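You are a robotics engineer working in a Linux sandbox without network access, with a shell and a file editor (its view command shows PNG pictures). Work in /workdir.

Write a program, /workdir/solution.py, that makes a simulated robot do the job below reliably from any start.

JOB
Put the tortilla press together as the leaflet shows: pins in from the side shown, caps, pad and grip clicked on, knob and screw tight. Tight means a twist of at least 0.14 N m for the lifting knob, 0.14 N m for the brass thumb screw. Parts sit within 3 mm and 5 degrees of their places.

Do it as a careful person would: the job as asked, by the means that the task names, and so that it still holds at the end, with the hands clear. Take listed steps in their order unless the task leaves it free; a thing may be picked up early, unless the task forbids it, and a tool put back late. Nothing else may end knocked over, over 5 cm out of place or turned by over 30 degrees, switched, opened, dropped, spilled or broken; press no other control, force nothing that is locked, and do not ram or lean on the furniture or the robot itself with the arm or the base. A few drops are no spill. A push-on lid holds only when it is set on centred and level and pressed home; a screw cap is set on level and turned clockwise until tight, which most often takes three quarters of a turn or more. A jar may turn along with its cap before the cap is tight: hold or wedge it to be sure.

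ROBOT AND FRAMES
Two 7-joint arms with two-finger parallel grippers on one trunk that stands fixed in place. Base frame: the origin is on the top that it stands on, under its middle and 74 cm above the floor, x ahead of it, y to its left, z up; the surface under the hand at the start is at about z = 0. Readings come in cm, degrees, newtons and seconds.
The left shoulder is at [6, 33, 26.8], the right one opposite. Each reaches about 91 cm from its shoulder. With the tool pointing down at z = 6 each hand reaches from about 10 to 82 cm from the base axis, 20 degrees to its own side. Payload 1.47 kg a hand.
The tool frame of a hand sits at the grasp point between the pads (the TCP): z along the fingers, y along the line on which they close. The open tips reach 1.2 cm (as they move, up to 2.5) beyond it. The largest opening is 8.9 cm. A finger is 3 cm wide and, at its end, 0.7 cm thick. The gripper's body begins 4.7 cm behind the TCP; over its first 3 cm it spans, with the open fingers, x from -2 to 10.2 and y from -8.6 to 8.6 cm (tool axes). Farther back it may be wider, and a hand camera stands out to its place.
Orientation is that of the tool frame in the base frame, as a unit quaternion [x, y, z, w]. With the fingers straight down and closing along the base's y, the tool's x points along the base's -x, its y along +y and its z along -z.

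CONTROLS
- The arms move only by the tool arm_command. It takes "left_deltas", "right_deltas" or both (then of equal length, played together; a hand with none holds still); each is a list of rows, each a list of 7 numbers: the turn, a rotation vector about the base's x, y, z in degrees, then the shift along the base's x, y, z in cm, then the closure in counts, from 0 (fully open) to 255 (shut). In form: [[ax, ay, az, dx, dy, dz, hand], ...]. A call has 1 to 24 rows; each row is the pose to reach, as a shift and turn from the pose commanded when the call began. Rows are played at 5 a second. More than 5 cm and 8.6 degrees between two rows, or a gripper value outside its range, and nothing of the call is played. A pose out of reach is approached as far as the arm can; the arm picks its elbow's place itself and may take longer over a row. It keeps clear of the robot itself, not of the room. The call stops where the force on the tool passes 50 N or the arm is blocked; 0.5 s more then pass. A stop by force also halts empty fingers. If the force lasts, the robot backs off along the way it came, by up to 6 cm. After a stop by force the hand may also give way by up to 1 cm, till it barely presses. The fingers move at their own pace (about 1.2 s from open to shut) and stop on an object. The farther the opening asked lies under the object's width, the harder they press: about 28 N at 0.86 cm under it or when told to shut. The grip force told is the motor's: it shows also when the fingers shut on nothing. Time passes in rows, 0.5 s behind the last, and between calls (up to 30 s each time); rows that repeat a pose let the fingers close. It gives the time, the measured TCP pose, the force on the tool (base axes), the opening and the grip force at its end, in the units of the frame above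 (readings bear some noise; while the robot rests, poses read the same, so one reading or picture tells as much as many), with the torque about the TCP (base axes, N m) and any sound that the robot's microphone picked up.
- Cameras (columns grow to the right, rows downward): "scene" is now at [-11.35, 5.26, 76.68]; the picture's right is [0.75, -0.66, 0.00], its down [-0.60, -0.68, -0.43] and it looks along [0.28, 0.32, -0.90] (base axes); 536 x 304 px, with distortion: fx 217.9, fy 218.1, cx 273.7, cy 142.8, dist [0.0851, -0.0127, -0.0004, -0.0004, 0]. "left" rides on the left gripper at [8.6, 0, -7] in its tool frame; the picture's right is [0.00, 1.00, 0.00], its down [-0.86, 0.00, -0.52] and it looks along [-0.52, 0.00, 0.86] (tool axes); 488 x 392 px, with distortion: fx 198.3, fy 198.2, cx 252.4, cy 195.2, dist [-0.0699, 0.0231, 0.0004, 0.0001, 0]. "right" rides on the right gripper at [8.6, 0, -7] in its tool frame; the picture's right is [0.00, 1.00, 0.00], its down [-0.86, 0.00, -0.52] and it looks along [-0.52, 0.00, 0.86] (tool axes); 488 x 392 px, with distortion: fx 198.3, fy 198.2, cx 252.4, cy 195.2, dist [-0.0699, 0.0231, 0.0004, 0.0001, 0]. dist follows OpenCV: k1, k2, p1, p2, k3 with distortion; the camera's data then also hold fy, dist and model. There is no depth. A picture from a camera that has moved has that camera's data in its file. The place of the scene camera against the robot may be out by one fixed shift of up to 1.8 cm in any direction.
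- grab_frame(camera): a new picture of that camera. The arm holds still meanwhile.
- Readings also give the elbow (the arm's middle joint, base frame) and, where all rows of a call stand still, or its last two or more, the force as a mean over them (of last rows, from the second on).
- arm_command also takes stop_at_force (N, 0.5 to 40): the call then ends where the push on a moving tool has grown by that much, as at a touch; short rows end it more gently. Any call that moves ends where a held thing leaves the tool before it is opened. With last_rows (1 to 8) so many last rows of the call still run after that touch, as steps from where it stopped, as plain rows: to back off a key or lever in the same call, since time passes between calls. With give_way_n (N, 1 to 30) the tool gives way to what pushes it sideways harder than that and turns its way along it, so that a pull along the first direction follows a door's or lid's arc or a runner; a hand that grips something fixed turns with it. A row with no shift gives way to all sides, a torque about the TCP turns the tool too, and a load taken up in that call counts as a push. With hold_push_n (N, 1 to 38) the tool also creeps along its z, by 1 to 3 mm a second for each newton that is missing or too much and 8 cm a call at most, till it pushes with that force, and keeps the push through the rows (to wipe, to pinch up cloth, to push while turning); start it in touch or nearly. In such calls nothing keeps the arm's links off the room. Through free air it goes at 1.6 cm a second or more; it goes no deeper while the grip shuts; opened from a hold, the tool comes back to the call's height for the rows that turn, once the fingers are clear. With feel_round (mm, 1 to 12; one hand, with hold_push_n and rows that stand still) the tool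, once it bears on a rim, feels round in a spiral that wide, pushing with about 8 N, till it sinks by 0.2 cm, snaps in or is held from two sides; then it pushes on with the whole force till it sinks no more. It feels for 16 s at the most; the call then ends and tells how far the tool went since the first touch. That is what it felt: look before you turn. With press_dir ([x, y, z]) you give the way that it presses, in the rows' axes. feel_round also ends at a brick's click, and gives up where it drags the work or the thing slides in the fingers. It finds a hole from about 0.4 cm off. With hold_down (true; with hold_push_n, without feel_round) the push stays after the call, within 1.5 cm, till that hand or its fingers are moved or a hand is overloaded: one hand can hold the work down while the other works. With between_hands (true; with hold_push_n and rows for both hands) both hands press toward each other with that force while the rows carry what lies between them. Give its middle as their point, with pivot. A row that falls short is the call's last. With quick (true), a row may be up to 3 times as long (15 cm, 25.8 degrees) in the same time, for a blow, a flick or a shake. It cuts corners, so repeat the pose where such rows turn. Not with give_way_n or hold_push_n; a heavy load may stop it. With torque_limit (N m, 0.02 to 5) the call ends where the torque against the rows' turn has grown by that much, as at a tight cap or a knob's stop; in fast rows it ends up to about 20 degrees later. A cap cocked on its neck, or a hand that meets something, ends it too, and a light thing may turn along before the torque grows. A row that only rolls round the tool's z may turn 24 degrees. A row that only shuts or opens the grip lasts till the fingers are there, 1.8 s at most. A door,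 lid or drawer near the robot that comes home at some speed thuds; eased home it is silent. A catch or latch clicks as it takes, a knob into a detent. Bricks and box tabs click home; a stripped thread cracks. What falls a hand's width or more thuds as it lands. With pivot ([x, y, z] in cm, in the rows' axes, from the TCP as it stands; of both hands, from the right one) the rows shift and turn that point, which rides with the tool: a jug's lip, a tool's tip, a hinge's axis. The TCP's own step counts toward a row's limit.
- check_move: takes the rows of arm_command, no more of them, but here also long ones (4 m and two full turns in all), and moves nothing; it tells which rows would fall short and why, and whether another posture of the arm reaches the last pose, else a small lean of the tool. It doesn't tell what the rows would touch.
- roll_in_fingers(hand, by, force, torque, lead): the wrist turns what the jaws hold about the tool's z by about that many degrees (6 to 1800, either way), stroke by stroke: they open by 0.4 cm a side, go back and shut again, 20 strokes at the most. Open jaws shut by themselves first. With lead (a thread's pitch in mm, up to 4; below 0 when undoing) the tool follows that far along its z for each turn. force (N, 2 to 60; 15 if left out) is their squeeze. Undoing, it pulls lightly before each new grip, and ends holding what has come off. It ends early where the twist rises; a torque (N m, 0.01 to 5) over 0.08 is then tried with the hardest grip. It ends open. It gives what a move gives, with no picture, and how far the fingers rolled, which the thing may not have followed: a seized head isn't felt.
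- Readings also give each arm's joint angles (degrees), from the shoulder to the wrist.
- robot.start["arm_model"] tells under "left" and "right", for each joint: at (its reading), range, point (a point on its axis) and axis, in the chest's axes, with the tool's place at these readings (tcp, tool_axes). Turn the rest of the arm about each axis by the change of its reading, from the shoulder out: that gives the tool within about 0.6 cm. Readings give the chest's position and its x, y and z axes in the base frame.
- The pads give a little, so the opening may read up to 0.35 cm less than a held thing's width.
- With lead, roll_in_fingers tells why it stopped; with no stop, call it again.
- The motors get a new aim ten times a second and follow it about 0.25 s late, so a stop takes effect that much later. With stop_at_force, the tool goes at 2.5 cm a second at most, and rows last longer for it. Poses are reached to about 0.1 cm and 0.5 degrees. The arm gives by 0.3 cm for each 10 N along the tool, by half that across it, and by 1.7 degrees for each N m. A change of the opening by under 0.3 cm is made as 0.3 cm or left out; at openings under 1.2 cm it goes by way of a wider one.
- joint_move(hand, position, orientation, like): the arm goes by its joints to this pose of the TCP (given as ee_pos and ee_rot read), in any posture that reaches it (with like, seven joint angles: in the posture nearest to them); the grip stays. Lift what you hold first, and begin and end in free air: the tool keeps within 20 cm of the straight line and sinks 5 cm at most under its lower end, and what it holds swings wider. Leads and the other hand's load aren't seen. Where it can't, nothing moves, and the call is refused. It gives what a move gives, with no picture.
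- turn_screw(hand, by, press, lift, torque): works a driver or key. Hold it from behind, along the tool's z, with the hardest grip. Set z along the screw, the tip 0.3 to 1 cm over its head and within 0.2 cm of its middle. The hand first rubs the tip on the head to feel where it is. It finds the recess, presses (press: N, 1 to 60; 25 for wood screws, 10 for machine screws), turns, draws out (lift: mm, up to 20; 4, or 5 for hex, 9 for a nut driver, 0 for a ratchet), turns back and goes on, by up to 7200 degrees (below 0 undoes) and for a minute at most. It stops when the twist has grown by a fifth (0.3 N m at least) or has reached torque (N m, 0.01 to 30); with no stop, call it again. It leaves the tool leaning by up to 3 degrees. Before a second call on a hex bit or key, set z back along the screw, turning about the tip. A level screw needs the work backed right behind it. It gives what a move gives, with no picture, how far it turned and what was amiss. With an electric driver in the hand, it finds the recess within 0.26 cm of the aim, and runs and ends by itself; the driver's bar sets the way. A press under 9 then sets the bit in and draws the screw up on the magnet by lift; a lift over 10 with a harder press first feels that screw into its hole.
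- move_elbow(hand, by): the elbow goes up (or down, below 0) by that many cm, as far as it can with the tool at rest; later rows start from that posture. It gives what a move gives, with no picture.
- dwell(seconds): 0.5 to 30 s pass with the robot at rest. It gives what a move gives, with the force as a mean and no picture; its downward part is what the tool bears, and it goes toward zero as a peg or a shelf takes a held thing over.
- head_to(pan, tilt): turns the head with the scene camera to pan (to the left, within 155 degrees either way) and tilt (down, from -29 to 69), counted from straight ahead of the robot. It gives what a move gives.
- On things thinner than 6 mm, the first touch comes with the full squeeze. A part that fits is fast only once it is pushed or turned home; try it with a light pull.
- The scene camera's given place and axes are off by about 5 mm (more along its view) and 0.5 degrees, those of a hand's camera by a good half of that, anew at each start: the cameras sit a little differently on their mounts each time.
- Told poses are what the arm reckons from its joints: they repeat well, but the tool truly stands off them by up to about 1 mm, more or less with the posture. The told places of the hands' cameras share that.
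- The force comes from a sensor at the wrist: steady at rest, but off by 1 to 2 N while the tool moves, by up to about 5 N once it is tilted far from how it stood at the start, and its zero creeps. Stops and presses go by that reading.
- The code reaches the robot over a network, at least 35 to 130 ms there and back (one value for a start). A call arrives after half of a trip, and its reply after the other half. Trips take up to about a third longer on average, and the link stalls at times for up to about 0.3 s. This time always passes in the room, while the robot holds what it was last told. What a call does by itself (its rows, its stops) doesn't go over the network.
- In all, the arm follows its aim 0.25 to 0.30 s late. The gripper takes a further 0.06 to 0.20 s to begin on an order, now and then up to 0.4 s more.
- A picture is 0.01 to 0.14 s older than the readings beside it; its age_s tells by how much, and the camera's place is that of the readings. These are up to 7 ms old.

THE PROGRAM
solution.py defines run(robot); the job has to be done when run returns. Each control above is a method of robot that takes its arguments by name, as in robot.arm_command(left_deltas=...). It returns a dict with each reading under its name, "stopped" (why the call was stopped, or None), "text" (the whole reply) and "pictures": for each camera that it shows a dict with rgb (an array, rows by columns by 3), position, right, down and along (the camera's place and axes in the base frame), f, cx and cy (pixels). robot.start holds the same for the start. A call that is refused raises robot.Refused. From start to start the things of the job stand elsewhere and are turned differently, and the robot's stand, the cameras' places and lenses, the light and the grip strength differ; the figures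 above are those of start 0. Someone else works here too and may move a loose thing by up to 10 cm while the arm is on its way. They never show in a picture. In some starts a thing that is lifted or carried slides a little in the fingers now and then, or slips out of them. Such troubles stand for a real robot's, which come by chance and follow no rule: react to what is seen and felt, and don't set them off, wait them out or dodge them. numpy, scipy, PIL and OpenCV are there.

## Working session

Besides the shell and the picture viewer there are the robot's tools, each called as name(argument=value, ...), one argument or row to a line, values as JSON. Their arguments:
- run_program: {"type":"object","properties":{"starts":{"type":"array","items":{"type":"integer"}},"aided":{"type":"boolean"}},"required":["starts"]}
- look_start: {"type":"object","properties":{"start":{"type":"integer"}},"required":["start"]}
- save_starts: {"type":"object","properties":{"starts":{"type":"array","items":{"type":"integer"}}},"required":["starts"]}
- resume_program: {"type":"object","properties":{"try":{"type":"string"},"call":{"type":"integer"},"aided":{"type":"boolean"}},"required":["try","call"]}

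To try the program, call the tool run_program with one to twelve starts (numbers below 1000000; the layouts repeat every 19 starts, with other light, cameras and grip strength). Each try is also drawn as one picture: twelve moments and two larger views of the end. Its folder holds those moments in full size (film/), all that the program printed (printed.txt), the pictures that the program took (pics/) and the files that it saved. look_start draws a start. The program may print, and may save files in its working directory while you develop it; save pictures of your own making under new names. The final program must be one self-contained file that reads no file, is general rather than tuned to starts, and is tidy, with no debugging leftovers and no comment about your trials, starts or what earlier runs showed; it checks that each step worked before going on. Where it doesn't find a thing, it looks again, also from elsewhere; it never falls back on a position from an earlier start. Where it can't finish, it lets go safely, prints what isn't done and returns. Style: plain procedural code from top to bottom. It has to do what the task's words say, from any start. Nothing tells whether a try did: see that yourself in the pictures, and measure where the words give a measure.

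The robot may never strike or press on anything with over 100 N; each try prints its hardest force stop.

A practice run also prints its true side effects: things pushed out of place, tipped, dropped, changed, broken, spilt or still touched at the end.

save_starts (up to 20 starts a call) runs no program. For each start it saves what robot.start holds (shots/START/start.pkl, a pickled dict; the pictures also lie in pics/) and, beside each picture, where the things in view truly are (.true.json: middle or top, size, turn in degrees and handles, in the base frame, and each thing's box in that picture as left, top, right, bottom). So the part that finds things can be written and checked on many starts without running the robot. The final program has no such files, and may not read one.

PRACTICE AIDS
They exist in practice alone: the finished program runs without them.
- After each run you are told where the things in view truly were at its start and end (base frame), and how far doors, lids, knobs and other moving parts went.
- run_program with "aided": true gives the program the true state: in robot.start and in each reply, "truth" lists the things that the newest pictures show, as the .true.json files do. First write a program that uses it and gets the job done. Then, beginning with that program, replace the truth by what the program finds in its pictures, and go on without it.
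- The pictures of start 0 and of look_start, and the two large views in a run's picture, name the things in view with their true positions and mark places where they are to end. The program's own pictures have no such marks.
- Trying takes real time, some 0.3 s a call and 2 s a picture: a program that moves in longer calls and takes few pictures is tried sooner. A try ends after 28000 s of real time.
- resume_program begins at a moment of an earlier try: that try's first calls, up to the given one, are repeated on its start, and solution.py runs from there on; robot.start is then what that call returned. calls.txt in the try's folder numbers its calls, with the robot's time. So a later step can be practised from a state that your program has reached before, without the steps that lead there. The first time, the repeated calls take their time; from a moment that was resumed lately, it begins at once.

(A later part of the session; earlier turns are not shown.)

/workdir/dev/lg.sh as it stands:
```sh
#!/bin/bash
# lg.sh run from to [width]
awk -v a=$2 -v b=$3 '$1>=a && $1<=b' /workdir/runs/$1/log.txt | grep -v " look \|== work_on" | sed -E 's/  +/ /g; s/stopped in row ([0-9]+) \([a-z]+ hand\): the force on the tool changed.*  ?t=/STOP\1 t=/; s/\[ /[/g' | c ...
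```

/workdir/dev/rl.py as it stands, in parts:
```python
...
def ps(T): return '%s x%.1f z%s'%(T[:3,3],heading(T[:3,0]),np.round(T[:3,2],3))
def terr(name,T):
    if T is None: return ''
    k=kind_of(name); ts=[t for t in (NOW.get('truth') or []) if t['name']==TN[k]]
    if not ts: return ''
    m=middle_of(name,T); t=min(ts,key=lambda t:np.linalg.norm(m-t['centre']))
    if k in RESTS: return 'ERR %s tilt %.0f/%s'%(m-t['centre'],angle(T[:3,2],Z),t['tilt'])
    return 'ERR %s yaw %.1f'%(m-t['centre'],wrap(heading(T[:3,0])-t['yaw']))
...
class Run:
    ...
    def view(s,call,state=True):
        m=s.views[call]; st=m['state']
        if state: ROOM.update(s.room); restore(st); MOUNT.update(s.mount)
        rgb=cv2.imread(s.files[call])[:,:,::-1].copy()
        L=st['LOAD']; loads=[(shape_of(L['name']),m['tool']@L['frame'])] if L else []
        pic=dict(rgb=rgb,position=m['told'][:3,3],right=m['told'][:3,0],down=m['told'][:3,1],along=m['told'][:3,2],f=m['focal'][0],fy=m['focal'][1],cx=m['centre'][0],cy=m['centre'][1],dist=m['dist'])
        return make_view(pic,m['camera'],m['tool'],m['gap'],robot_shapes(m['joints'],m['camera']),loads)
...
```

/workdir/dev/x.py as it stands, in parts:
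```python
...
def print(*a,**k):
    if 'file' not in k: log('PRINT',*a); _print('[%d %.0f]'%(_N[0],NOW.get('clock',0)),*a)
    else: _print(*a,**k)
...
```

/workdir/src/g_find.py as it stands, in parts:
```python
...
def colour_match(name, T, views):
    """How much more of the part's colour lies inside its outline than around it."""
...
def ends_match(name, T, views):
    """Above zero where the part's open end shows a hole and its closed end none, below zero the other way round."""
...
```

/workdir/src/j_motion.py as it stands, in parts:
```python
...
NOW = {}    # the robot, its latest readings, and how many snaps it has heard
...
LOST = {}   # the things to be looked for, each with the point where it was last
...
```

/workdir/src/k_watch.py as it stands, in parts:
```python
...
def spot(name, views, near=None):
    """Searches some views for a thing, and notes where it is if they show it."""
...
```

```bash
cd /workdir; python3 - <<'E'
exec(open('/workdir/dev/rl.py').read())
R=Run('036_start21'); vs=[R.view(c) for c in (470,472,474)]
print([t for t in NOW['truth'] if t['name']=='pin cap'])
_j=judged
def judged(name,T,views,*a,**k):
    m,T=_j(name,T,views,*a,**k); print('%.2f col %.2f ends %.2f'%(m,colour_match(name,T,views),ends_match(name,T,views)),ps(T),terr(name,T)); return m,T
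_b=best_rest
def best_rest(n,p,f,v): print('best_rest',p,f,len(v)); return _b(n,p,f,v)
spot('front cap',vs,LOST['front cap'])
E
```

```text
[{'name': 'pin cap', 'centre': [36.7, 25.8, 0.8], 'size': [1.6, 1.6, 1.8], 'yaw': -101.0, 'tilt': 90, 'foot_top_z': [-0.1, 1.8]}, {'name': 'pin cap', 'centre': [25.9, 36.2, 3.5], 'size': [1.6, 1.6, 1.8], 'yaw': -153.0, 'tilt': 90, 'foot_top_z': [2.4, 4.6]}]
best_rest [36.75 26.    1.6 ] 0.0 2
1.47 col 0.61 ends 1.00 [36.7  25.96 -0.01] x-0.0 z[-0. -0.  1.] ERR [-0.    0.16  0.08] tilt 0/90
1.56 col 0.61 ends 1.00 [36.75 26.19 -0.01] x-0.1 z[-0.02 -0.21  0.98] ERR [0.04 0.21 0.06] tilt 12/90
0.99 col 0.62 ends -1.00 [36.66 25.95  1.78] x-180.0 z[ 0.  0. -1.] ERR [-0.04  0.15  0.09] tilt 180/90
1.13 col 0.62 ends -1.00 [36.69 25.83  1.71] x-180.0 z[ 0.02  0.2  -0.98] ERR [0.01 0.21 0.04] tilt 168/90
1.15 col 0.60 ends -1.00 [35.73 26.09  0.82] x7.9 z[ 0.99 -0.13  0.  ] ERR [-0.09  0.17  0.02] tilt 90/90
1.46 col 0.61 ends -0.11 [35.91 26.06  1.17] x170.8 z[ 0.99 -0.16 -0.04] ERR [0.09 0.11 0.33] tilt 92/90
1.43 col 0.59 ends 1.00 [37.49 25.86  0.82] x-5.5 z[-0.99  0.13 -0.  ] ERR [-0.09  0.17  0.02] tilt 90/90
1.41 col 0.60 ends 0.14 [37.67 25.77  1.1 ] x171.7 z[-0.98  0.17  0.04] ERR [0.1  0.11 0.33] tilt 88/90
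1.15 col 0.59 ends -1.00 [35.77 26.22  0.82] x10.9 z[ 0.97 -0.24  0.  ] ERR [-0.07  0.2   0.02] tilt 90/90
1.37 col 0.60 ends -0.44 [35.92 26.08  1.17] x166.9 z[ 0.98 -0.19 -0.05] ERR [0.09 0.11 0.33] tilt 93/90
1.38 col 0.59 ends 0.70 [35.91 25.4   0.79] x67.0 z[0.44 0.9  0.  ] ERR [-0.4   0.41 -0.01] tilt 90/90
1.46 col 0.58 ends 0.82 [35.98 25.35  0.85] x63.6 z[0.42 0.9  0.11] ERR [-0.35  0.35  0.14] tilt 84/90
1.38 col 0.56 ends 1.00 [36.02 26.6   0.77] x-80.9 z[ 0.31 -0.95  0.  ] ERR [-0.4  -0.05 -0.03] tilt 90/90
1.47 col 0.56 ends 0.65 [35.96 26.55  0.49] x-70.3 z[ 0.3  -0.94  0.18] ERR [-0.47 -0.08 -0.14] tilt 80/90
```

```bash
cd /workdir; dev/lg.sh 036_start25 104 160 150 | grep -v "push left 0.0\|joint\|refit base" | head -64; echo;  dev/lg.sh 036_start17 176 210 150 | grep -v "push left 0.0\|joint\|refit base" | head -44
```

```text
 104 178.5 travelled left [43.68 22.24 9.13] x86.5 z[-0. 0. -1.] q[18. -1. -2. 144. 0. 38. 102.]
 105 178.5 load share 0.63 n5 moved [-0.04 0. 0. ] turned [-0. -0. 0.] ERR [-0.01 -0.08 0.08] tilt 90/90 TAKEN ERR [-0.01 -0.04 0.08] tilt 90/90 s0 0.
 110 187.9 let go
 111 191.2 travelled left [44.12 28.42 10.38] x-3.3 z[0.01 0.05 -1. ] q[15. -5. -7. 145. -6. 40. 9.]
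 113 193.0 refit back cap True share 0.83 col 0.83 [43.95 26.78 3.57] x86.3 z[-0.06 -1. 0. ] ERR [-0. 0.19 0.08] tilt 90/90
 113 193.0 out_of_seat back cap -0.04
 113 193.0 refit back pin True share 0.84 col 0.64 [43.85 25.54 3.6 ] x86.7 z[0.06 1. -0.01] ERR [-0.06 0.08 0.07] tilt 90/90
 113 193.0 out_of_seat back pin 0.04
 116 196.8 . arm_c l [44.14, 28.58, 5.18] F [-1.8 2. 8.7] gap 8.91 t=198.8
 117 198.8 . arm_c l [44.23, 28.79, 5.01] F [-3.5 6.1 17.6] gap 9.01 t=200.8
 118 200.8 . arm_c l [44.26, 28.89, 4.89] F [-8.9 6.4 27.8] gap 9.04 t=202.8
 119 202.8 . arm_c l [44.3, 28.72, 5.39] F [-9.6 2.9 28.3] gap 8.12 t=209.6
 120 209.6 . arm_c l [44.32, 28.75, 5.71] F [6. 5.6 1.8] gap 7.59 t=211.6
 122 214.6 PRINT back cap: the back cap has not clicked
 123 217.9 travelled left [44.7 34.62 10.13] x-93.3 z[-0.17 0.01 -0.98] q[9. 3. -11. 135. -0. 52. -95.]
 125 219.5 refit back pin True share 0.85 col 0.64 [43.87 25.66 3.6 ] x-92.5 z[0.07 1. 0. ] ERR [-0. -0.11 0.1 ] tilt 90/90
 125 219.5 out_of_seat back pin 0.14
 129 232.2 travelled right [43.69 28.51 10.34] x-4.1 z[0.21 0.04 -0.98] q[66. 54. -8. 59. -3. 59. 66.]
 131 234.2 refit back cap True share 0.85 col 0.87 [43.95 26.82 3.56] x87.3 z[-0.06 -1. 0. ] ERR [-0.1 0.03 0.06] tilt 90/90
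 131 234.2 out_of_seat back cap -0.09
 131 234.2 refit back pin True share 0.78 col 0.80 [43.83 25.77 3.6 ] x85.9 z[0.07 1. -0.01] ERR [-0.06 0.01 0.08] tilt 90/90
 131 234.2 out_of_seat back pin 0.29
 135 239.2 . arm_c r [43.62, 28.95, 4.95] F [-1.5 1.2 6.4] gap 9.01 t=241.2
 136 241.2 . arm_c r [43.68, 29.36, 4.72] F [-3.8 -0.3 17.4] gap 8.98 t=243.2
 137 243.2 . arm_c r [43.72, 29.37, 4.67] F [-9. -10. 29.9] gap 8.98 t=245.2
 138 245.2 . arm_c r [43.73, 29.4, 4.7] F [-8.5 -8.8 29.6] gap 8.98 t=252.0
 141 256.6 PRINT back cap: the back cap has not clicked
 147 271.9 travelled left [44.29 34.6 10.68] x-93.6 z[-0. -0. -1.] q[-8. -5. 5. 145. 1. 41. -97.]
 148 271.9 refit back pin True share 1.00 col 0.63 [43.94 25.64 3.59] x-93.2 z[0.07 1. 0.01] ERR [0.04 -0.12 0.11] tilt 90/90
 148 271.9 out_of_seat back pin 0.12
 149 275.5 travelled left [44.15 28.52 10.4 ] x176.6 z[0.01 0.05 -1. ] q[2. -4. 6. 145. -4. 40. -172.]
 151 277.1 refit back cap True share 0.88 col 0.90 [44.05 26.8 3.55] x87.4 z[-0.06 -1. 0. ] ERR [-0. 0.01 0.05] tilt 90/90
 151 277.1 out_of_seat back cap -0.14
 151 277.1 refit back pin True share 0.92 col 0.74 [44.03 25.73 3.6 ] x86.4 z[0.06 1. -0.01] ERR [0.11 -0.03 0.07] tilt 90/90
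 151 277.1 out_of_seat back pin 0.32
 154 281.1 . arm_c l [44.27, 28.48, 5.13] F [-2.3 1.8 8.4] gap 8.91 t=283.1
 155 283.1 . arm_c l [44.35, 28.7, 4.98] F [-5.7 6.1 17.8] gap 9.01 t=285.1
 156 285.1 . arm_c l [44.41, 28.82, 4.87] F [-6.5 7.5 23.7] gap 9.04 t=287.1
 157 287.1 . arm_c l [44.43, 28.66, 5.52] F [-6.1 4.6 23.8] gap 7.79 t=293.9
 158 293.9 . arm_c l [44.41, 28.73, 5.68] F [3. 7.3 2.7] gap 7.66 ['heard: snap'] t=296.1
 160 299.1 make_room 3.0
 160 299.1 roomier 0 from [34.71 30.31 0. ] x-93.6 z[0. 0. 1.] cramp 0.0
 160 299.1 roomier 0 from [34.71 30.31 0. ] x-93.6 z[0. 0. 1.] cramp 0.0
 160 299.1 way_to_shove base None
 160 299.1 find pad

 178 322.4 let go
 179 325.8 travelled left [39.98 49.01 10.37] x-3.6 z[0. 0.06 -1. ] q[-32. -7. 8. 148. -3. 38. -25.]
 181 327.6 refit back cap True share 0.93 col 0.85 [39.76 47.38 3.54] x85.1 z[-0.07 -1. 0. ] ERR [-0.1 0.19 0.04] tilt 90/91
 181 327.6 out_of_seat back cap -0.09
 181 327.6 refit back pin True share 0.68 col 0.74 [39.56 46.05 3.6 ] x-99.7 z[0.07 1. 0. ] ERR [-0.15 -0.11 0.1 ] tilt 90/90
 181 327.6 out_of_seat back pin 0.01
 184 332.3 . arm_c l [39.84, 49.19, 5.09] F [-2.9 2.2 7.5] gap 8.93 t=334.4
 185 334.4 . arm_c l [39.94, 49.52, 4.86] F [-6.1 5.2 18.1] gap 8.99 t=336.7
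 186 336.7 . arm_c l [39.98, 49.74, 4.77] F [-9.8 4.3 27.6] gap 8.99 t=338.8
 187 338.8 . arm_c l [39.99, 49.76, 4.79] F [-8.2 5.9 26.2] gap 8.96 t=345.7
 188 345.7 . arm_c l [39.99, 49.36, 5.62] F [0.9 5.3 2.2] gap 7.63 t=347.8
 190 350.9 PRINT back cap: the back cap has not clicked
 191 354.3 travelled left [40.46 55.14 10.16] x-94.3 z[-0.18 0.01 -0.98] q[-33. 6. 3. 131. -8. 52. -119.]
 193 356.0 refit back pin True share 0.73 col 0.63 [39.67 46.35 3.62] x84.4 z[0.09 1. -0.01] ERR [-0.04 -0.01 0.09] tilt 90/90
 193 356.0 out_of_seat back pin 0.23
 198 363.3 closed on back pin gap 1.61 at [40.63 55.37 5.23] x-94.2 z[-0.18 0. -0.98]
 199 364.7 push left 0.14 lim 6 at [40.65 54.96 5.25]
 201 367.3 let go
 205 378.8 travelled left [39.93 49.12 10.39] x175.9 z[0.01 0.05 -1. ] q[-26. -7. 2. 148. -4. 38. 154.]
 207 380.7 refit back cap True share 0.72 col 0.88 [39.84 47.04 3.56] x85.2 z[-0.08 -1. 0. ] ERR [0.08 -0.05 0.06] tilt 90/91
 207 380.7 out_of_seat back cap 0.24
 207 380.7 refit back pin True share 0.86 col 0.61 [39.8 45.84 3.6 ] x86.3 z[0.06 1. -0.01] ERR [0.1 -0.12 0.07] tilt 90/90
 207 380.7 out_of_seat back pin -0.18
 210 384.7 . arm_c l [40.25, 49.29, 5.08] F [-2.9 2.9 8.5] gap 8.96 t=386.8
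```

```bash
cd /workdir; grep -n "push left 0.54 lim 5" runs/03[26]_*/log.txt | cut -c1-150; r=$(grep -l "push left 0.54 lim 5" runs/036_*/log.txt); grep -B14 -A12 "push left 0.54 lim 5" $r | grep -v " look \|== work" | sed -E 's/  +/ /g' | cut -c1-170; echo; dev/lg.sh 036_start3 55 82 160 | grep -v travelled
```

```text
runs/036_start30/log.txt:471: 363  913.9     push left 0.54 lim 5 at [28.67 18.34  9.35]
 354 899.9 closed on lever gap 1.39 at [32.78 2.26 7.31] x-174.5 z[-0. -0. -1.]
 355 901.4 push left 0.08 lim 10 at [32.72 2.29 8.86]
 355 901.4 deliver lever
 357 904.5 travelled left [28.65 18.31 15.18] x168.3 z[ 0. 0. -1.] q[ 58. -39. -25. 161. -19. 57. -144.]
 358 904.5 load share 0.86 n5 moved [-0.06 -0.01 0. ] turned [-0. -0. 0.1] ERR [0.01 0.03 0.01] yaw 0.2 TAKEN ERR [-0.05 0.05 0.01] yaw 0.3 s0 0.84
 358 904.5 refit base True share 0.85 col 0.00 [31.25 17.81 0. ] x-101.6 z[0. 0. 1.] ERR [-0.05 0.01 0.24] yaw 0.4
 359 907.0 push left 0.08 lim 6 at [28.72 18.35 11.73]
 360 907.0 refit base True share 0.86 col 0.20 [31.26 17.81 0. ] x-101.7 z[0. 0. 1.] ERR [-0.04 0.01 0.24] yaw 0.3
 361 910.5 push left 0.08 lim 3 at [28.65 18.39 10.28]
 362 910.5 . arm_c l [28.74, 18.28, 9.46] F [ 0.6 -0.1 -1.4] gap 1.39 stopped in row 7 (left hand): the force on the tool changed by as much t=912.6
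 363 912.6 . arm_c l [28.67, 18.34, 9.35] F [ 0.7 -0.6 -1.4] gap 1.39 stopped in row 4 (left hand): the force on the tool changed by as much t=913.9
 363 913.9 push left 0.54 lim 5 at [28.67 18.34 9.35]
 365 916.8 let go
 367 918.0 . joint l [28.61, 18.33, 18.0] F [ 0.7 -0.6 -0.3] gap 2.57 t=919.3
 372 936.5 travelled right [28.19 18.4 14.08] x168.4 z[ 0.17 -0.03 -0.98] q[ 62. 21. 8. 105. -16. 54. -88.]
 374 937.8 refit base True share 0.74 col 0.49 [31.31 17.71 0. ] x-102.0 z[0. 0. 1.] ERR [ 0.01 -0.09 0.24] yaw -0.0
 374 937.8 refit lever True share 0.88 col 0.24 [21.87 19.7 3.57] x-101.9 z[-0. 0. 1.] ERR [ 0. -0.09 0.02] yaw 0.1
 374 937.8 make_room 3.0
 374 937.8 roomier 0 from [31.32 17.69 0. ] x-102.1 z[0. 0. 1.] cramp 0.6
 374 937.8 roomier 0 from [31.32 17.69 0. ] x-102.1 z[0. 0. 1.] cramp 0.6
 374 937.8 way_to_shove base None

 55 97.9 . arm_c l [8.68, 57.67, 9.7] F [0. -0.4 -4.9] gap 1.19 t=99.2
 56 99.2 . arm_c l [34.49, 27.13, 12.53] F [0.2 -0.2 -4.8] gap 1.19 t=102.6
 58 102.6 . arm_c l [34.86, 35.13, 12.27] F [0.2 -0.1 -4.8] gap 1.19 t=104.1
 59 104.1 load share 0.51 n5 moved [-0.01 0.01 -0. ] turned [-0. 0. -0.] ERR [-0.05 0.05 0.76] yaw 0.5 TAKEN ERR [-0.04 0.06 0.76] yaw 0.5 s0 0.49
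 59 104.1 refit base True share 0.72 col 0.67 [31.79 35.15 0. ] x-91.5 z[0. 0. 1.] ERR [-0.11 0.05 0.24] yaw 0.5
 60 104.1 . arm_c l [34.84, 35.09, 8.59] F [-0.2 -0.5 -4.7] gap 1.19 t=106.9
 60 106.9 push left 0.08 lim 6 at [34.84 35.09 8.59]
 61 106.9 refit base True share 0.75 col 0.68 [31.8 35.15 0. ] x-91.4 z[0. 0. 1.] ERR [-0.1 0.05 0.24] yaw 0.6
 62 106.9 . arm_c l [34.76, 35.13, 7.52] F [0.3 0. -4.8] gap 1.19 STOP10 t=109.8
 63 109.8 . arm_c l [34.79, 35.12, 7.53] F [0.2 -0.1 -5. ] gap 1.19 STOP2 t=110.9
 63 110.9 push left 0.29 lim 3 at [34.79 35.12 7.53]
 64 110.9 . arm_c l [34.78, 35.15, 7.38] F [0.1 -0.3 -4.7] gap 1.19 STOP4 t=112.2
 65 112.2 . arm_c l [34.77, 35.14, 7.21] F [0. -0.4 -5. ] gap 1.19 STOP4 t=113.4
 66 113.4 . arm_c l [34.79, 35.1, 6.96] F [0.5 0. -4.8] gap 1.19 STOP4 t=115.1
 67 115.1 . arm_c l [34.77, 35.1, 6.7] F [0.3 -0.3 -4.3] gap 1.19 STOP4 t=116.5
 67 116.5 push left 0.86 lim 5 at [34.77 35.1 6.7 ]
 68 116.5 . arm_c l [34.78, 35.1, 8.61] F [0.3 -0.6 -4.9] gap 1.19 t=118.1
 68 118.1 PRINT plate: the plate stops short of its seat
 68 118.1 deliver plate
 69 118.1 . arm_c l [34.81, 35.09, 9.72] F [0.3 -0.7 -5. ] gap 1.19 t=119.2
 70 119.2 . arm_c l [34.6, 27.1, 12.7] F [0.1 -0.3 -4.7] gap 1.19 t=120.6
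 72 120.6 . arm_c l [34.73, 35.09, 12.1] F [0.2 -0.7 -4.5] gap 1.19 t=122.1
 73 122.1 load share 0.80 n5 moved [-0.03 -0.01 0.65] turned [-0. 0.1 0. ] ERR [-0.01 0.03 0.04] yaw 0.6 TAKEN ERR [0.03 0.02 0.69] yaw 0.6 s0 0.43
 73 122.1 refit base True share 0.69 col 0.68 [31.79 35.14 0. ] x-91.4 z[0. 0. 1.] ERR [-0.11 0.04 0.24] yaw 0.6
 74 122.1 . arm_c l [34.8, 35.1, 9.33] F [0.1 -0.3 -4.7] gap 1.19 t=125.0
 74 125.0 push left 0.05 lim 6 at [34.8 35.1 9.33]
 75 125.0 refit base True share 0.73 col 0.69 [31.79 35.15 0. ] x-91.4 z[0. 0. 1.] ERR [-0.11 0.05 0.24] yaw 0.6
 76 125.0 . arm_c l [34.9, 35.06, 7.83] F [0.1 0.1 -4.7] gap 1.19 t=128.2
 76 128.2 push left 0.10 lim 3 at [34.9 35.06 7.83]
 77 130.4 push left 0.10 lim 5 at [34.9 35.09 6.56]
 79 133.0 let go
 82 135.4 refit base True share 0.77 col 0.81 [31.8 35.2 0. ] x-91.6 z[0. 0. 1.] ERR [-0.1 0.1 0.24] yaw 0.4
 82 135.4 refit plate True share 0.85 col 0.91 [31.83 35.2 2.51] x-91.4 z[0. 0. 1.] ERR [-0.08 0.07 -0.01] yaw 0.6
 82 135.4 make_room 3.0
 82 135.4 roomier 0 from [31.79 35.2 0. ] x-91.7 z[0. 0. 1.] cramp 2.5
 82 135.4 roomier 0 from [31.79 35.2 0. ] x-91.7 z[0. 0. 1.] cramp 2.5
 82 135.4 way_to_shove base None
 82 135.4 fetch back pin
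 82 135.4 way_to_seat left cost 1.1 start-tool [29.96 16.51 3.7 ] x-92.5 z[-0. -0. -1.] goal-tool [41.53 39.71 5.2 ] x-91.7 z[-0. -0. -1.]
```

```bash
cd /workdir && wc src/*.py && cat src/a_head.py src/b_shapes.py src/c_parts.py
```

```text
   69   203  1640 src/a_head.py
  100   663  4468 src/b_shapes.py
  152  1181  8304 src/c_parts.py
   63   411  3112 src/d_fit.py
  101   813  5536 src/e_fit.py
   68   552  3657 src/f_arms.py
  217  1584 12276 src/g_find.py
  118   738  5651 src/h_room.py
  267  2152 15959 src/i_plan.py
  189   984  7927 src/j_motion.py
  168  1068  7990 src/k_watch.py
  190  1136  9081 src/l_steps.py
  162   998  7832 src/m_secure.py
   60   246  2229 src/n_run.py
 1924 12729 95662 total
"""Assembles the tortilla press in the order of its leaflet. Lengths are in cm, angles in degrees."""
import itertools

import cv2
import numpy as np
from scipy.spatial.transform import Rotation

X, Y, Z = np.eye(3)
inverse = np.linalg.inv


# ---------------------------------------------------------------- geometry

def unit(v):
    v = np.asarray(v, float)
    return v / (np.linalg.norm(v, axis=-1, keepdims=True) + 1e-12)


def turn(axis, degrees):
    return Rotation.from_rotvec(unit(axis) * np.radians(degrees)).as_matrix()


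def frame(position=(0, 0, 0), axes=np.eye(3)):
    T = np.eye(4)
    T[:3, :3], T[:3, 3] = axes, position
    return T


def flat(x, y, yaw, z=0.0):
    return frame((x, y, z), turn(Z, yaw))


def shifted(T, vector):
    return frame(vector) @ T


def at(T, points):
    return np.asarray(points, float) @ T[:3, :3].T + T[:3, 3]


def nudge(step):
    """The frame of a small shift (cm) and turn (radians)."""
    return frame(step[:3], Rotation.from_rotvec(step[3:]).as_matrix())


def heading(v):
    return float(np.degrees(np.arctan2(v[1], v[0])))


def wrap(degrees):
    return (degrees + 180.0) % 360.0 - 180.0


def angle(a, b):
    return float(np.degrees(np.arccos(np.clip(unit(a) @ unit(b), -1, 1))))


def rotation_between(A, B):
    return np.degrees(Rotation.from_matrix(B[:3, :3] @ A[:3, :3].T).as_rotvec())


def axes_about(z, x=None):
    """Axes with the given z, and x as near to the given one as it can be."""
    z = unit(z)
    x = np.eye(3)[np.argmin(abs(z))] if x is None else np.asarray(x, float)
    x = unit(x - z * (x @ z))
    return np.column_stack([x, np.cross(z, x), z])


# ---------------------------------------------------------------- shapes
# A part is a list of convex pieces. Each has sharp edges (points with their directions), planes that
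# bound it, for hiding what lies behind, and, if it is round, the data for its outline.

SPACING = 0.2


def line(a, b):
    a, b = np.array(a, float), np.array(b, float)
    n = max(2, int(np.linalg.norm(b - a) / SPACING + 0.37))
    return {"points": a + np.outer((np.arange(n) + 0.5) / n, b - a), "along": np.tile(unit(b - a), (n, 1))}


def ring(centre, normal, radius, first=0.0, last=360.0):
    u, v, _ = axes_about(normal).T
    n = int(np.clip(np.radians(last - first) * radius / SPACING + 0.37, 14, 150))
    t = np.radians(first + (last - first) * (np.arange(n) + 0.5) / n)[:, None]
    return {"points": np.array(centre, float) + radius * (np.cos(t) * u + np.sin(t) * v),
            "along": np.cos(t) * v - np.sin(t) * u}


def joined(edges, **more):
    return {"points": np.vstack([np.zeros((0, 3))] + [e["points"] for e in edges]),
            "along": np.vstack([np.zeros((0, 3))] + [e["along"] for e in edges]), **more}


def prism(section, x0, x1, edges=True):
    """A convex anticlockwise section in y and z, drawn out along x."""
    lines, planes = [], [[1, 0, 0, x1], [-1, 0, 0, -x0]]
    for a, b in zip(section, section[1:] + section[:1]):
        normal = unit([0, b[1] - a[1], a[0] - b[0]])
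        planes.append([*normal, normal[1:] @ a])
        lines += [line((x0, *a), (x1, *a)), line((x0, *a), (x0, *b)), line((x1, *a), (x1, *b))]
    corners = np.array([(x, *corner) for corner in section for x in (x0, x1)], float)
    return joined(lines if edges else [], planes=np.array(planes, float), corners=corners)


def block(x0, x1, y0, y1, z0, z1, edges=True):
    return prism([(y0, z0), (y1, z0), (y1, z1), (y0, z1)], min(x0, x1), max(x0, x1), edges)


def rod(a, b, ra, rb=None, ends=(True, True)):
    a, b, rb = np.array(a, float), np.array(b, float), ra if rb is None else rb
    u, v, w = axes_about(b - a).T
    sides = 32 if ra > 3 else 16
    t = np.linspace(0, 2 * np.pi, sides, endpoint=False)[:, None]
    out = np.cos(t) * u + np.sin(t) * v
    normals = unit(out + w * (ra - rb) / np.linalg.norm(b - a))
    planes = np.c_[normals, np.sum(normals * (a + out * ra * np.cos(np.pi / sides)), axis=1)]
    planes = np.vstack([planes, [*w, w @ b], [*-w, -w @ a]])
    rims = [ring(c, w, r) for c, r, wanted in zip((a, b), (ra, rb), ends) if wanted]
    return joined(rims, planes=planes, corners=np.vstack([a + ra * out, b + rb * out]), round=(a, b, ra, rb))


def upright(x, y, z0, z1, r0, r1=None, ends=(True, True)):
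    return rod((x, y, z0), (x, y, z1), r0, r1, ends)


def placed(part, T):
    """A part's pieces in those axes in which its frame is T."""
    pieces = []
    for piece in part:
        pieces.append({"points": at(T, piece["points"]), "along": piece["along"] @ T[:3, :3].T})
        if "planes" in piece:
            normals = piece["planes"][:, :3] @ T[:3, :3].T
            pieces[-1].update(planes=np.c_[normals, piece["planes"][:, 3] + normals @ T[:3, 3]], corners=at(T, piece["corners"]))
        if "round" in piece:
            pieces[-1]["round"] = (*at(T, piece["round"][:2]), *piece["round"][2:])
    return pieces


def edges_from(part, eye):
    """The sharp edges of a part, and the outlines of its round pieces as seen from the eye."""
    edges = list(part)
    for piece in part:
        if "round" in piece:
            a, b, ra, rb = piece["round"]
            u, v, w = axes_about(b - a, eye - a).T
            lean = (ra - rb) / np.linalg.norm(b - a)
            c = np.clip((ra - lean * (eye - a) @ w) / max((eye - a) @ u, 1e-6), -1, 1)
            for side in (-1, 1):
                out = c * u + side * np.sqrt(1 - c * c) * v
                edges.append(line(a + ra * out, b + rb * out))
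    edges = joined(edges)
    return edges["points"], edges["along"]


def hidden_by(part, eye, points):
    hidden = np.zeros(len(points), bool)
    for piece in part:
        if "planes" in piece:
            normals, limits = piece["planes"][:, :3], piece["planes"][:, 3] - 0.025
            rate = (eye - points) @ normals.T
            cut = (limits - points @ normals.T) / np.where(abs(rate) < 1e-9, 1e-9, rate)
            enter = np.where(rate <= -1e-9, cut, 0).max(axis=1)
            leave = np.where(rate > -1e-9, cut, 1).min(axis=1)
            hidden |= np.maximum(enter, 0) < leave
    return hidden


# ---------------------------------------------------------------- the parts
# The press has its origin under the middle of the base; y points to the plate's hinge, x to the liner's tab.
# Round parts have their origin at the end that goes on first, and z pointing away from it.

HINGE_Y, HINGE_Z, LUG_X = 9.6, 3.6, 2.9
BOARD_TOP = 0.8
OPEN_GAP = 8.9


def base_shape():
    part = [upright(0, 0, 0.5, 2.15, 7.8, ends=(True, False)), ring((0, 0, 2.56), Z, 7.8, 14, 346),
            ring((0, 0, 2.56), Z, 7.13, 14, 346)]
    for end in (-1, 1):
        top, half = (3.33, LUG_X) if end > 0 else (3.44, 2.73)
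        part += [block(-LUG_X, LUG_X, *sorted((end * 7.0, end * 11.4)), 0.5, 2.4, edges=False),
                 block(-LUG_X, LUG_X, *sorted((end * 10.85, end * 11.4)), 2.3, 3.33, edges=False),
                 line((-half, end * 11.4, top), (half, end * 11.4, top)),
                 line((-half, end * 10.85, top), (half, end * 10.85, top)),
                 line((-LUG_X, end * 11.4, 0.5), (LUG_X, end * 11.4, 0.5))]
        for side in (-1, 1):
            inner, outer, y = side * 1.89, side * 2.89, end * HINGE_Y
            part += [line((side * half, end * 11.4, top), (side * half, end * 10.85, top)),
                     line((outer, end * 11.4, 0.5), (outer, end * 11.4, 3.33)),
                     line((outer, end * 7.3, 0.5), (outer, end * 11.4, 0.5)),
                     line((outer, end * 7.3, 2.4), (outer, end * 8.4, 2.4)),
                     line((outer, end * 8.4, 2.4), (inner, end * 8.4, 2.4)),
                     rod((inner, y, HINGE_Z), (outer, y, HINGE_Z), 1.18, ends=(False, False)),
                     block(inner, outer, y - 1.18, y + 1.18, 2.3, HINGE_Z, edges=False)]
            for x in (inner, outer):
                part += [ring((x, y, HINGE_Z), X, 1.18, 0, 180), ring((x, y, HINGE_Z), X, 0.44),
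                         line((x, end * 8.42, 2.4), (x, end * 8.42, HINGE_Z))]
    return part


def board_shape():
    part = [block(-10.5, 10.5, -14, 14, 0, BOARD_TOP), block(-8.4, -6.7, 6.2, 7.2, BOARD_TOP, 5.2, edges=False),
            upright(6.4, 10.8, BOARD_TOP, 2.05, 0.9, ends=(False, True))]
    part += [block(x - 0.3, x + 0.3, y - 0.7, y + 0.7, BOARD_TOP, 2.1, edges=False) for x in (-0.55, 3.8) for y in (-11.42, -6.42)]
    part += [block(8.5, 8.95, y - 0.1, y + 0.1, BOARD_TOP, 1.8, edges=False) for y in (-12.42, -10.42, -7.42, -5.42)]
    return part + [block(x - 0.1, x + 0.1, y - 0.3, y + 0.3, BOARD_TOP, 1.8, edges=False) for x in (-2.15, 0.45) for y in (3.1, 8.4)]


def barrel(y, z):
    return [rod((-1.8, y, z), (1.8, y, z), 1.19), ring((-1.8, y, z), X, 0.43), ring((1.8, y, z), X, 0.43)]


def bore(z, radius):
    return ring((0, 0, z), Z, radius)


SHAPES = {
    "base": base_shape(),
    "liner": [upright(0, 0, 0, 0.35, 7.0, ends=(False, False)), ring((0, 0, 0.35), Z, 7.0, 13.5, 346.5),
              line((6.85, 1.6, 0.35), (8.6, 1.6, 0.35)), line((6.85, -1.6, 0.35), (8.6, -1.6, 0.35)),
              block(8.62, 9.98, -1.6, 1.6, 0, 2.4)],
    "plate": [upright(0, 0, 0, 0.58, 7.8, ends=(False, True)), block(-0.55, 0.55, -5.45, 7.4, 0.55, 2.07),
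              upright(0, 0, 0.58, 2.16, 1.2), upright(0, 0, 2.16, 3.05, 0.37),
              upright(-5, -2.2, 0.58, 1.12, 0.79), upright(-5, -2.2, 1.12, 2.26, 0.24),
              upright(5, -2.2, 0.58, 1.85, 0.9), ring((5, -2.2, 1.85), Z, 0.3),
              block(-1.8, 1.8, 7.0, 9.2, 0.2, 1.28)] + barrel(HINGE_Y, 1.1),
    "lever": [prism([(2.37, 2.62), (12.5, 2.62), (12.5, 3.87), (1.13, 3.87)], -0.68, 0.68),
              prism([(-0.45, 0.8), (1.03, 0.8), (2.37, 2.62), (1.13, 3.87)], -0.68, 0.68),
              rod((0, 12.5, 3.25), (0, 19.36, 3.25), 0.59, ends=(False, False)),
              rod((0, 19.36, 3.25), (0, 19.65, 3.25), 0.59, 0.4, ends=(False, True))] + barrel(0, 0),
    "pin": [upright(0, 0, 0, 0.35, 0.14, 0.28, ends=(True, False)), upright(0, 0, 0.35, 7.3, 0.28, ends=(False, False)),
            upright(0, 0, 7.3, 9.1, 0.78)],
    "cap": [upright(0, 0, 0, 1.78, 0.79), bore(0, 0.36)],
    "grip": [upright(0, 0, 0, 7.5, 1.09), upright(0, 0, 7.5, 7.8, 1.09, 0.82, ends=(False, True)), bore(0, 0.73)],
    "pad": [upright(0, 0, 0, 1.27, 1.2), upright(0, 0, 1.27, 1.4, 1.2, 1.05, ends=(False, False)), bore(0, 0.45)],
    "knob": [upright(0, 0, 0, 1.6, 0.78), upright(0, 0, 1.6, 2.6, 1.39),
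             upright(0, 0, 2.6, 2.9, 1.39, 1.1, ends=(False, True)), bore(0, 0.3)],
    "screw": [upright(0, 0, 0, 1.0, 0.27), upright(0, 0, 1.0, 1.5, 0.6), upright(0, 0, 1.5, 2.62, 1.25)],
    "board": board_shape(),
}
PLAIN = {**SHAPES, "pin": [upright(0, 0, 7.3, 9.1, 0.62)]}   # what shows its own colour: the rest of a pin mirrors the table
CORNERS = {kind: np.vstack([piece["corners"] for piece in part if "corners" in piece]) for kind, part in SHAPES.items()}
MIDDLE = {kind: (points.min(axis=0) + points.max(axis=0)) / 2 for kind, points in CORNERS.items()}
COLOUR = {"base": "red", "board": "brown", "liner": "white", "plate": "metal", "lever": "metal", "pin": "metal",
          "cap": "blue", "grip": "dark", "pad": "white", "knob": "dark", "screw": "gold"}
BULK = {**MIDDLE, "knob": 2.0 * Z, "screw": 1.95 * Z}   # the middle of what shows most
FACE = {"cap": 0.6, "pad": 0.8, "grip": 0.92}   # the radius at which an end face shows round the hole
# The tilts of the axis at which a round part can lie at rest, and some at which it may lean on something.
RESTS = {"pin": (85.5,), "cap": (90, 0, 180), "grip": (90,), "pad": (0, 180, 90), "knob": (0, 180, 90, 69),
         "screw": (0, 180, 90, 57)}
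LEANS = {"pin": (68, 103), "grip": (68, 112)}

# Each part's place in the press: the part that bears it, and its frame there.
SEATS = {
    "liner": ("base", frame((0, 0, 2.2))),
    "plate": ("base", frame((0, 0, 2.55))),
    "back pin": ("base", frame((4.3, HINGE_Y, HINGE_Z), axes_about(-X, Z))),
    "back cap": ("base", frame((3.05, HINGE_Y, HINGE_Z), axes_about(X, Z))),
    "pad": ("plate", frame((0, 0, 2.16))),
    "knob": ("plate", frame((-5, -2.2, 1.12))),
    "screw": ("plate", frame((5, -2.2, 0.85))),
    "lever": ("base", frame((0, -HINGE_Y, HINGE_Z))),
    "front pin": ("base", frame((4.3, -HINGE_Y, HINGE_Z), axes_about(-X, Z))),
    "front cap": ("base", frame((3.05, -HINGE_Y, HINGE_Z), axes_about(X, Z))),
    "grip": ("lever", frame((0, 12.45, 3.25), axes_about(Y, Z))),
}
# The cradles of the parts board.
CRADLES = {
    "lever": frame((-7.55, -10.5, 2.0)),
    "grip": frame((-0.85, 1.8, 1.9), axes_about(Y, Z)),
    "back pin": frame((6.35, -6.42, 2.1), axes_about(-X, Z)),
    "front pin": frame((6.35, -11.42, 2.1), axes_about(-X, Z)),
    "back cap": frame((7.95, -6.42, 1.6), axes_about(X, Z)),
    "front cap": frame((7.95, -11.42, 1.6), axes_about(X, Z)),
}


def kind_of(name):
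    return name.split()[-1]


def shape_of(name):
    return SHAPES[kind_of(name)]


def middle_of(name, T):
    return at(T, MIDDLE[kind_of(name)])


def resting(name, middle, yaw, tilt=0.0, floor=0.0):
    """The frame of a part that lies on a floor with its middle over a point."""
    kind = kind_of(name)
    R = turn(Z, yaw) @ turn(Y, tilt) @ turn(X, -11.2 if kind == "lever" else 0)
    lowest = 0.0 if kind == "base" else (CORNERS[kind] @ R[2]).min()
    return frame((*(np.asarray(middle)[:2] - (R @ MIDDLE[kind])[:2]), floor - lowest), R)


def rest_of(name, T):
    return min(RESTS.get(kind_of(name), (0,)), key=lambda tilt: abs(tilt - angle(T[:3, 2], Z)))


def tip_reach(opening):
    """How far the finger tips reach beyond the tool's origin."""
    return np.sqrt(5.5 ** 2 - (3.55 - (OPEN_GAP - opening) / 2) ** 2) - 3.0


def finger_shapes(opening):
    """The pads, with their edges, and the rest of the gripper as far as it hides things."""
    tip, part = tip_reach(opening), []
    for side in (-1, 1):
        y = side * opening / 2
        part += [block(-1.5, 1.5, *sorted((y, y + side * 0.72)), tip - 3.7, tip),
                 block(-1.2, 1.2, *sorted((y + side * 0.3, y + side * 1.4)), tip - 5.0, tip - 1.6, edges=False),
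                 block(-1.8, 1.8, *sorted((y + side * 0.1, y + side * 2.2)), -5.0, tip - 3.4, edges=False),
                 block(-1.8, 1.8, *sorted((y + side * 0.5, y + side * 5.0)), -7.0, -2.9, edges=False)]
    return part + [block(-2.3, 2.3, -5.5, 5.5, -8, -4.5, edges=False)]
```

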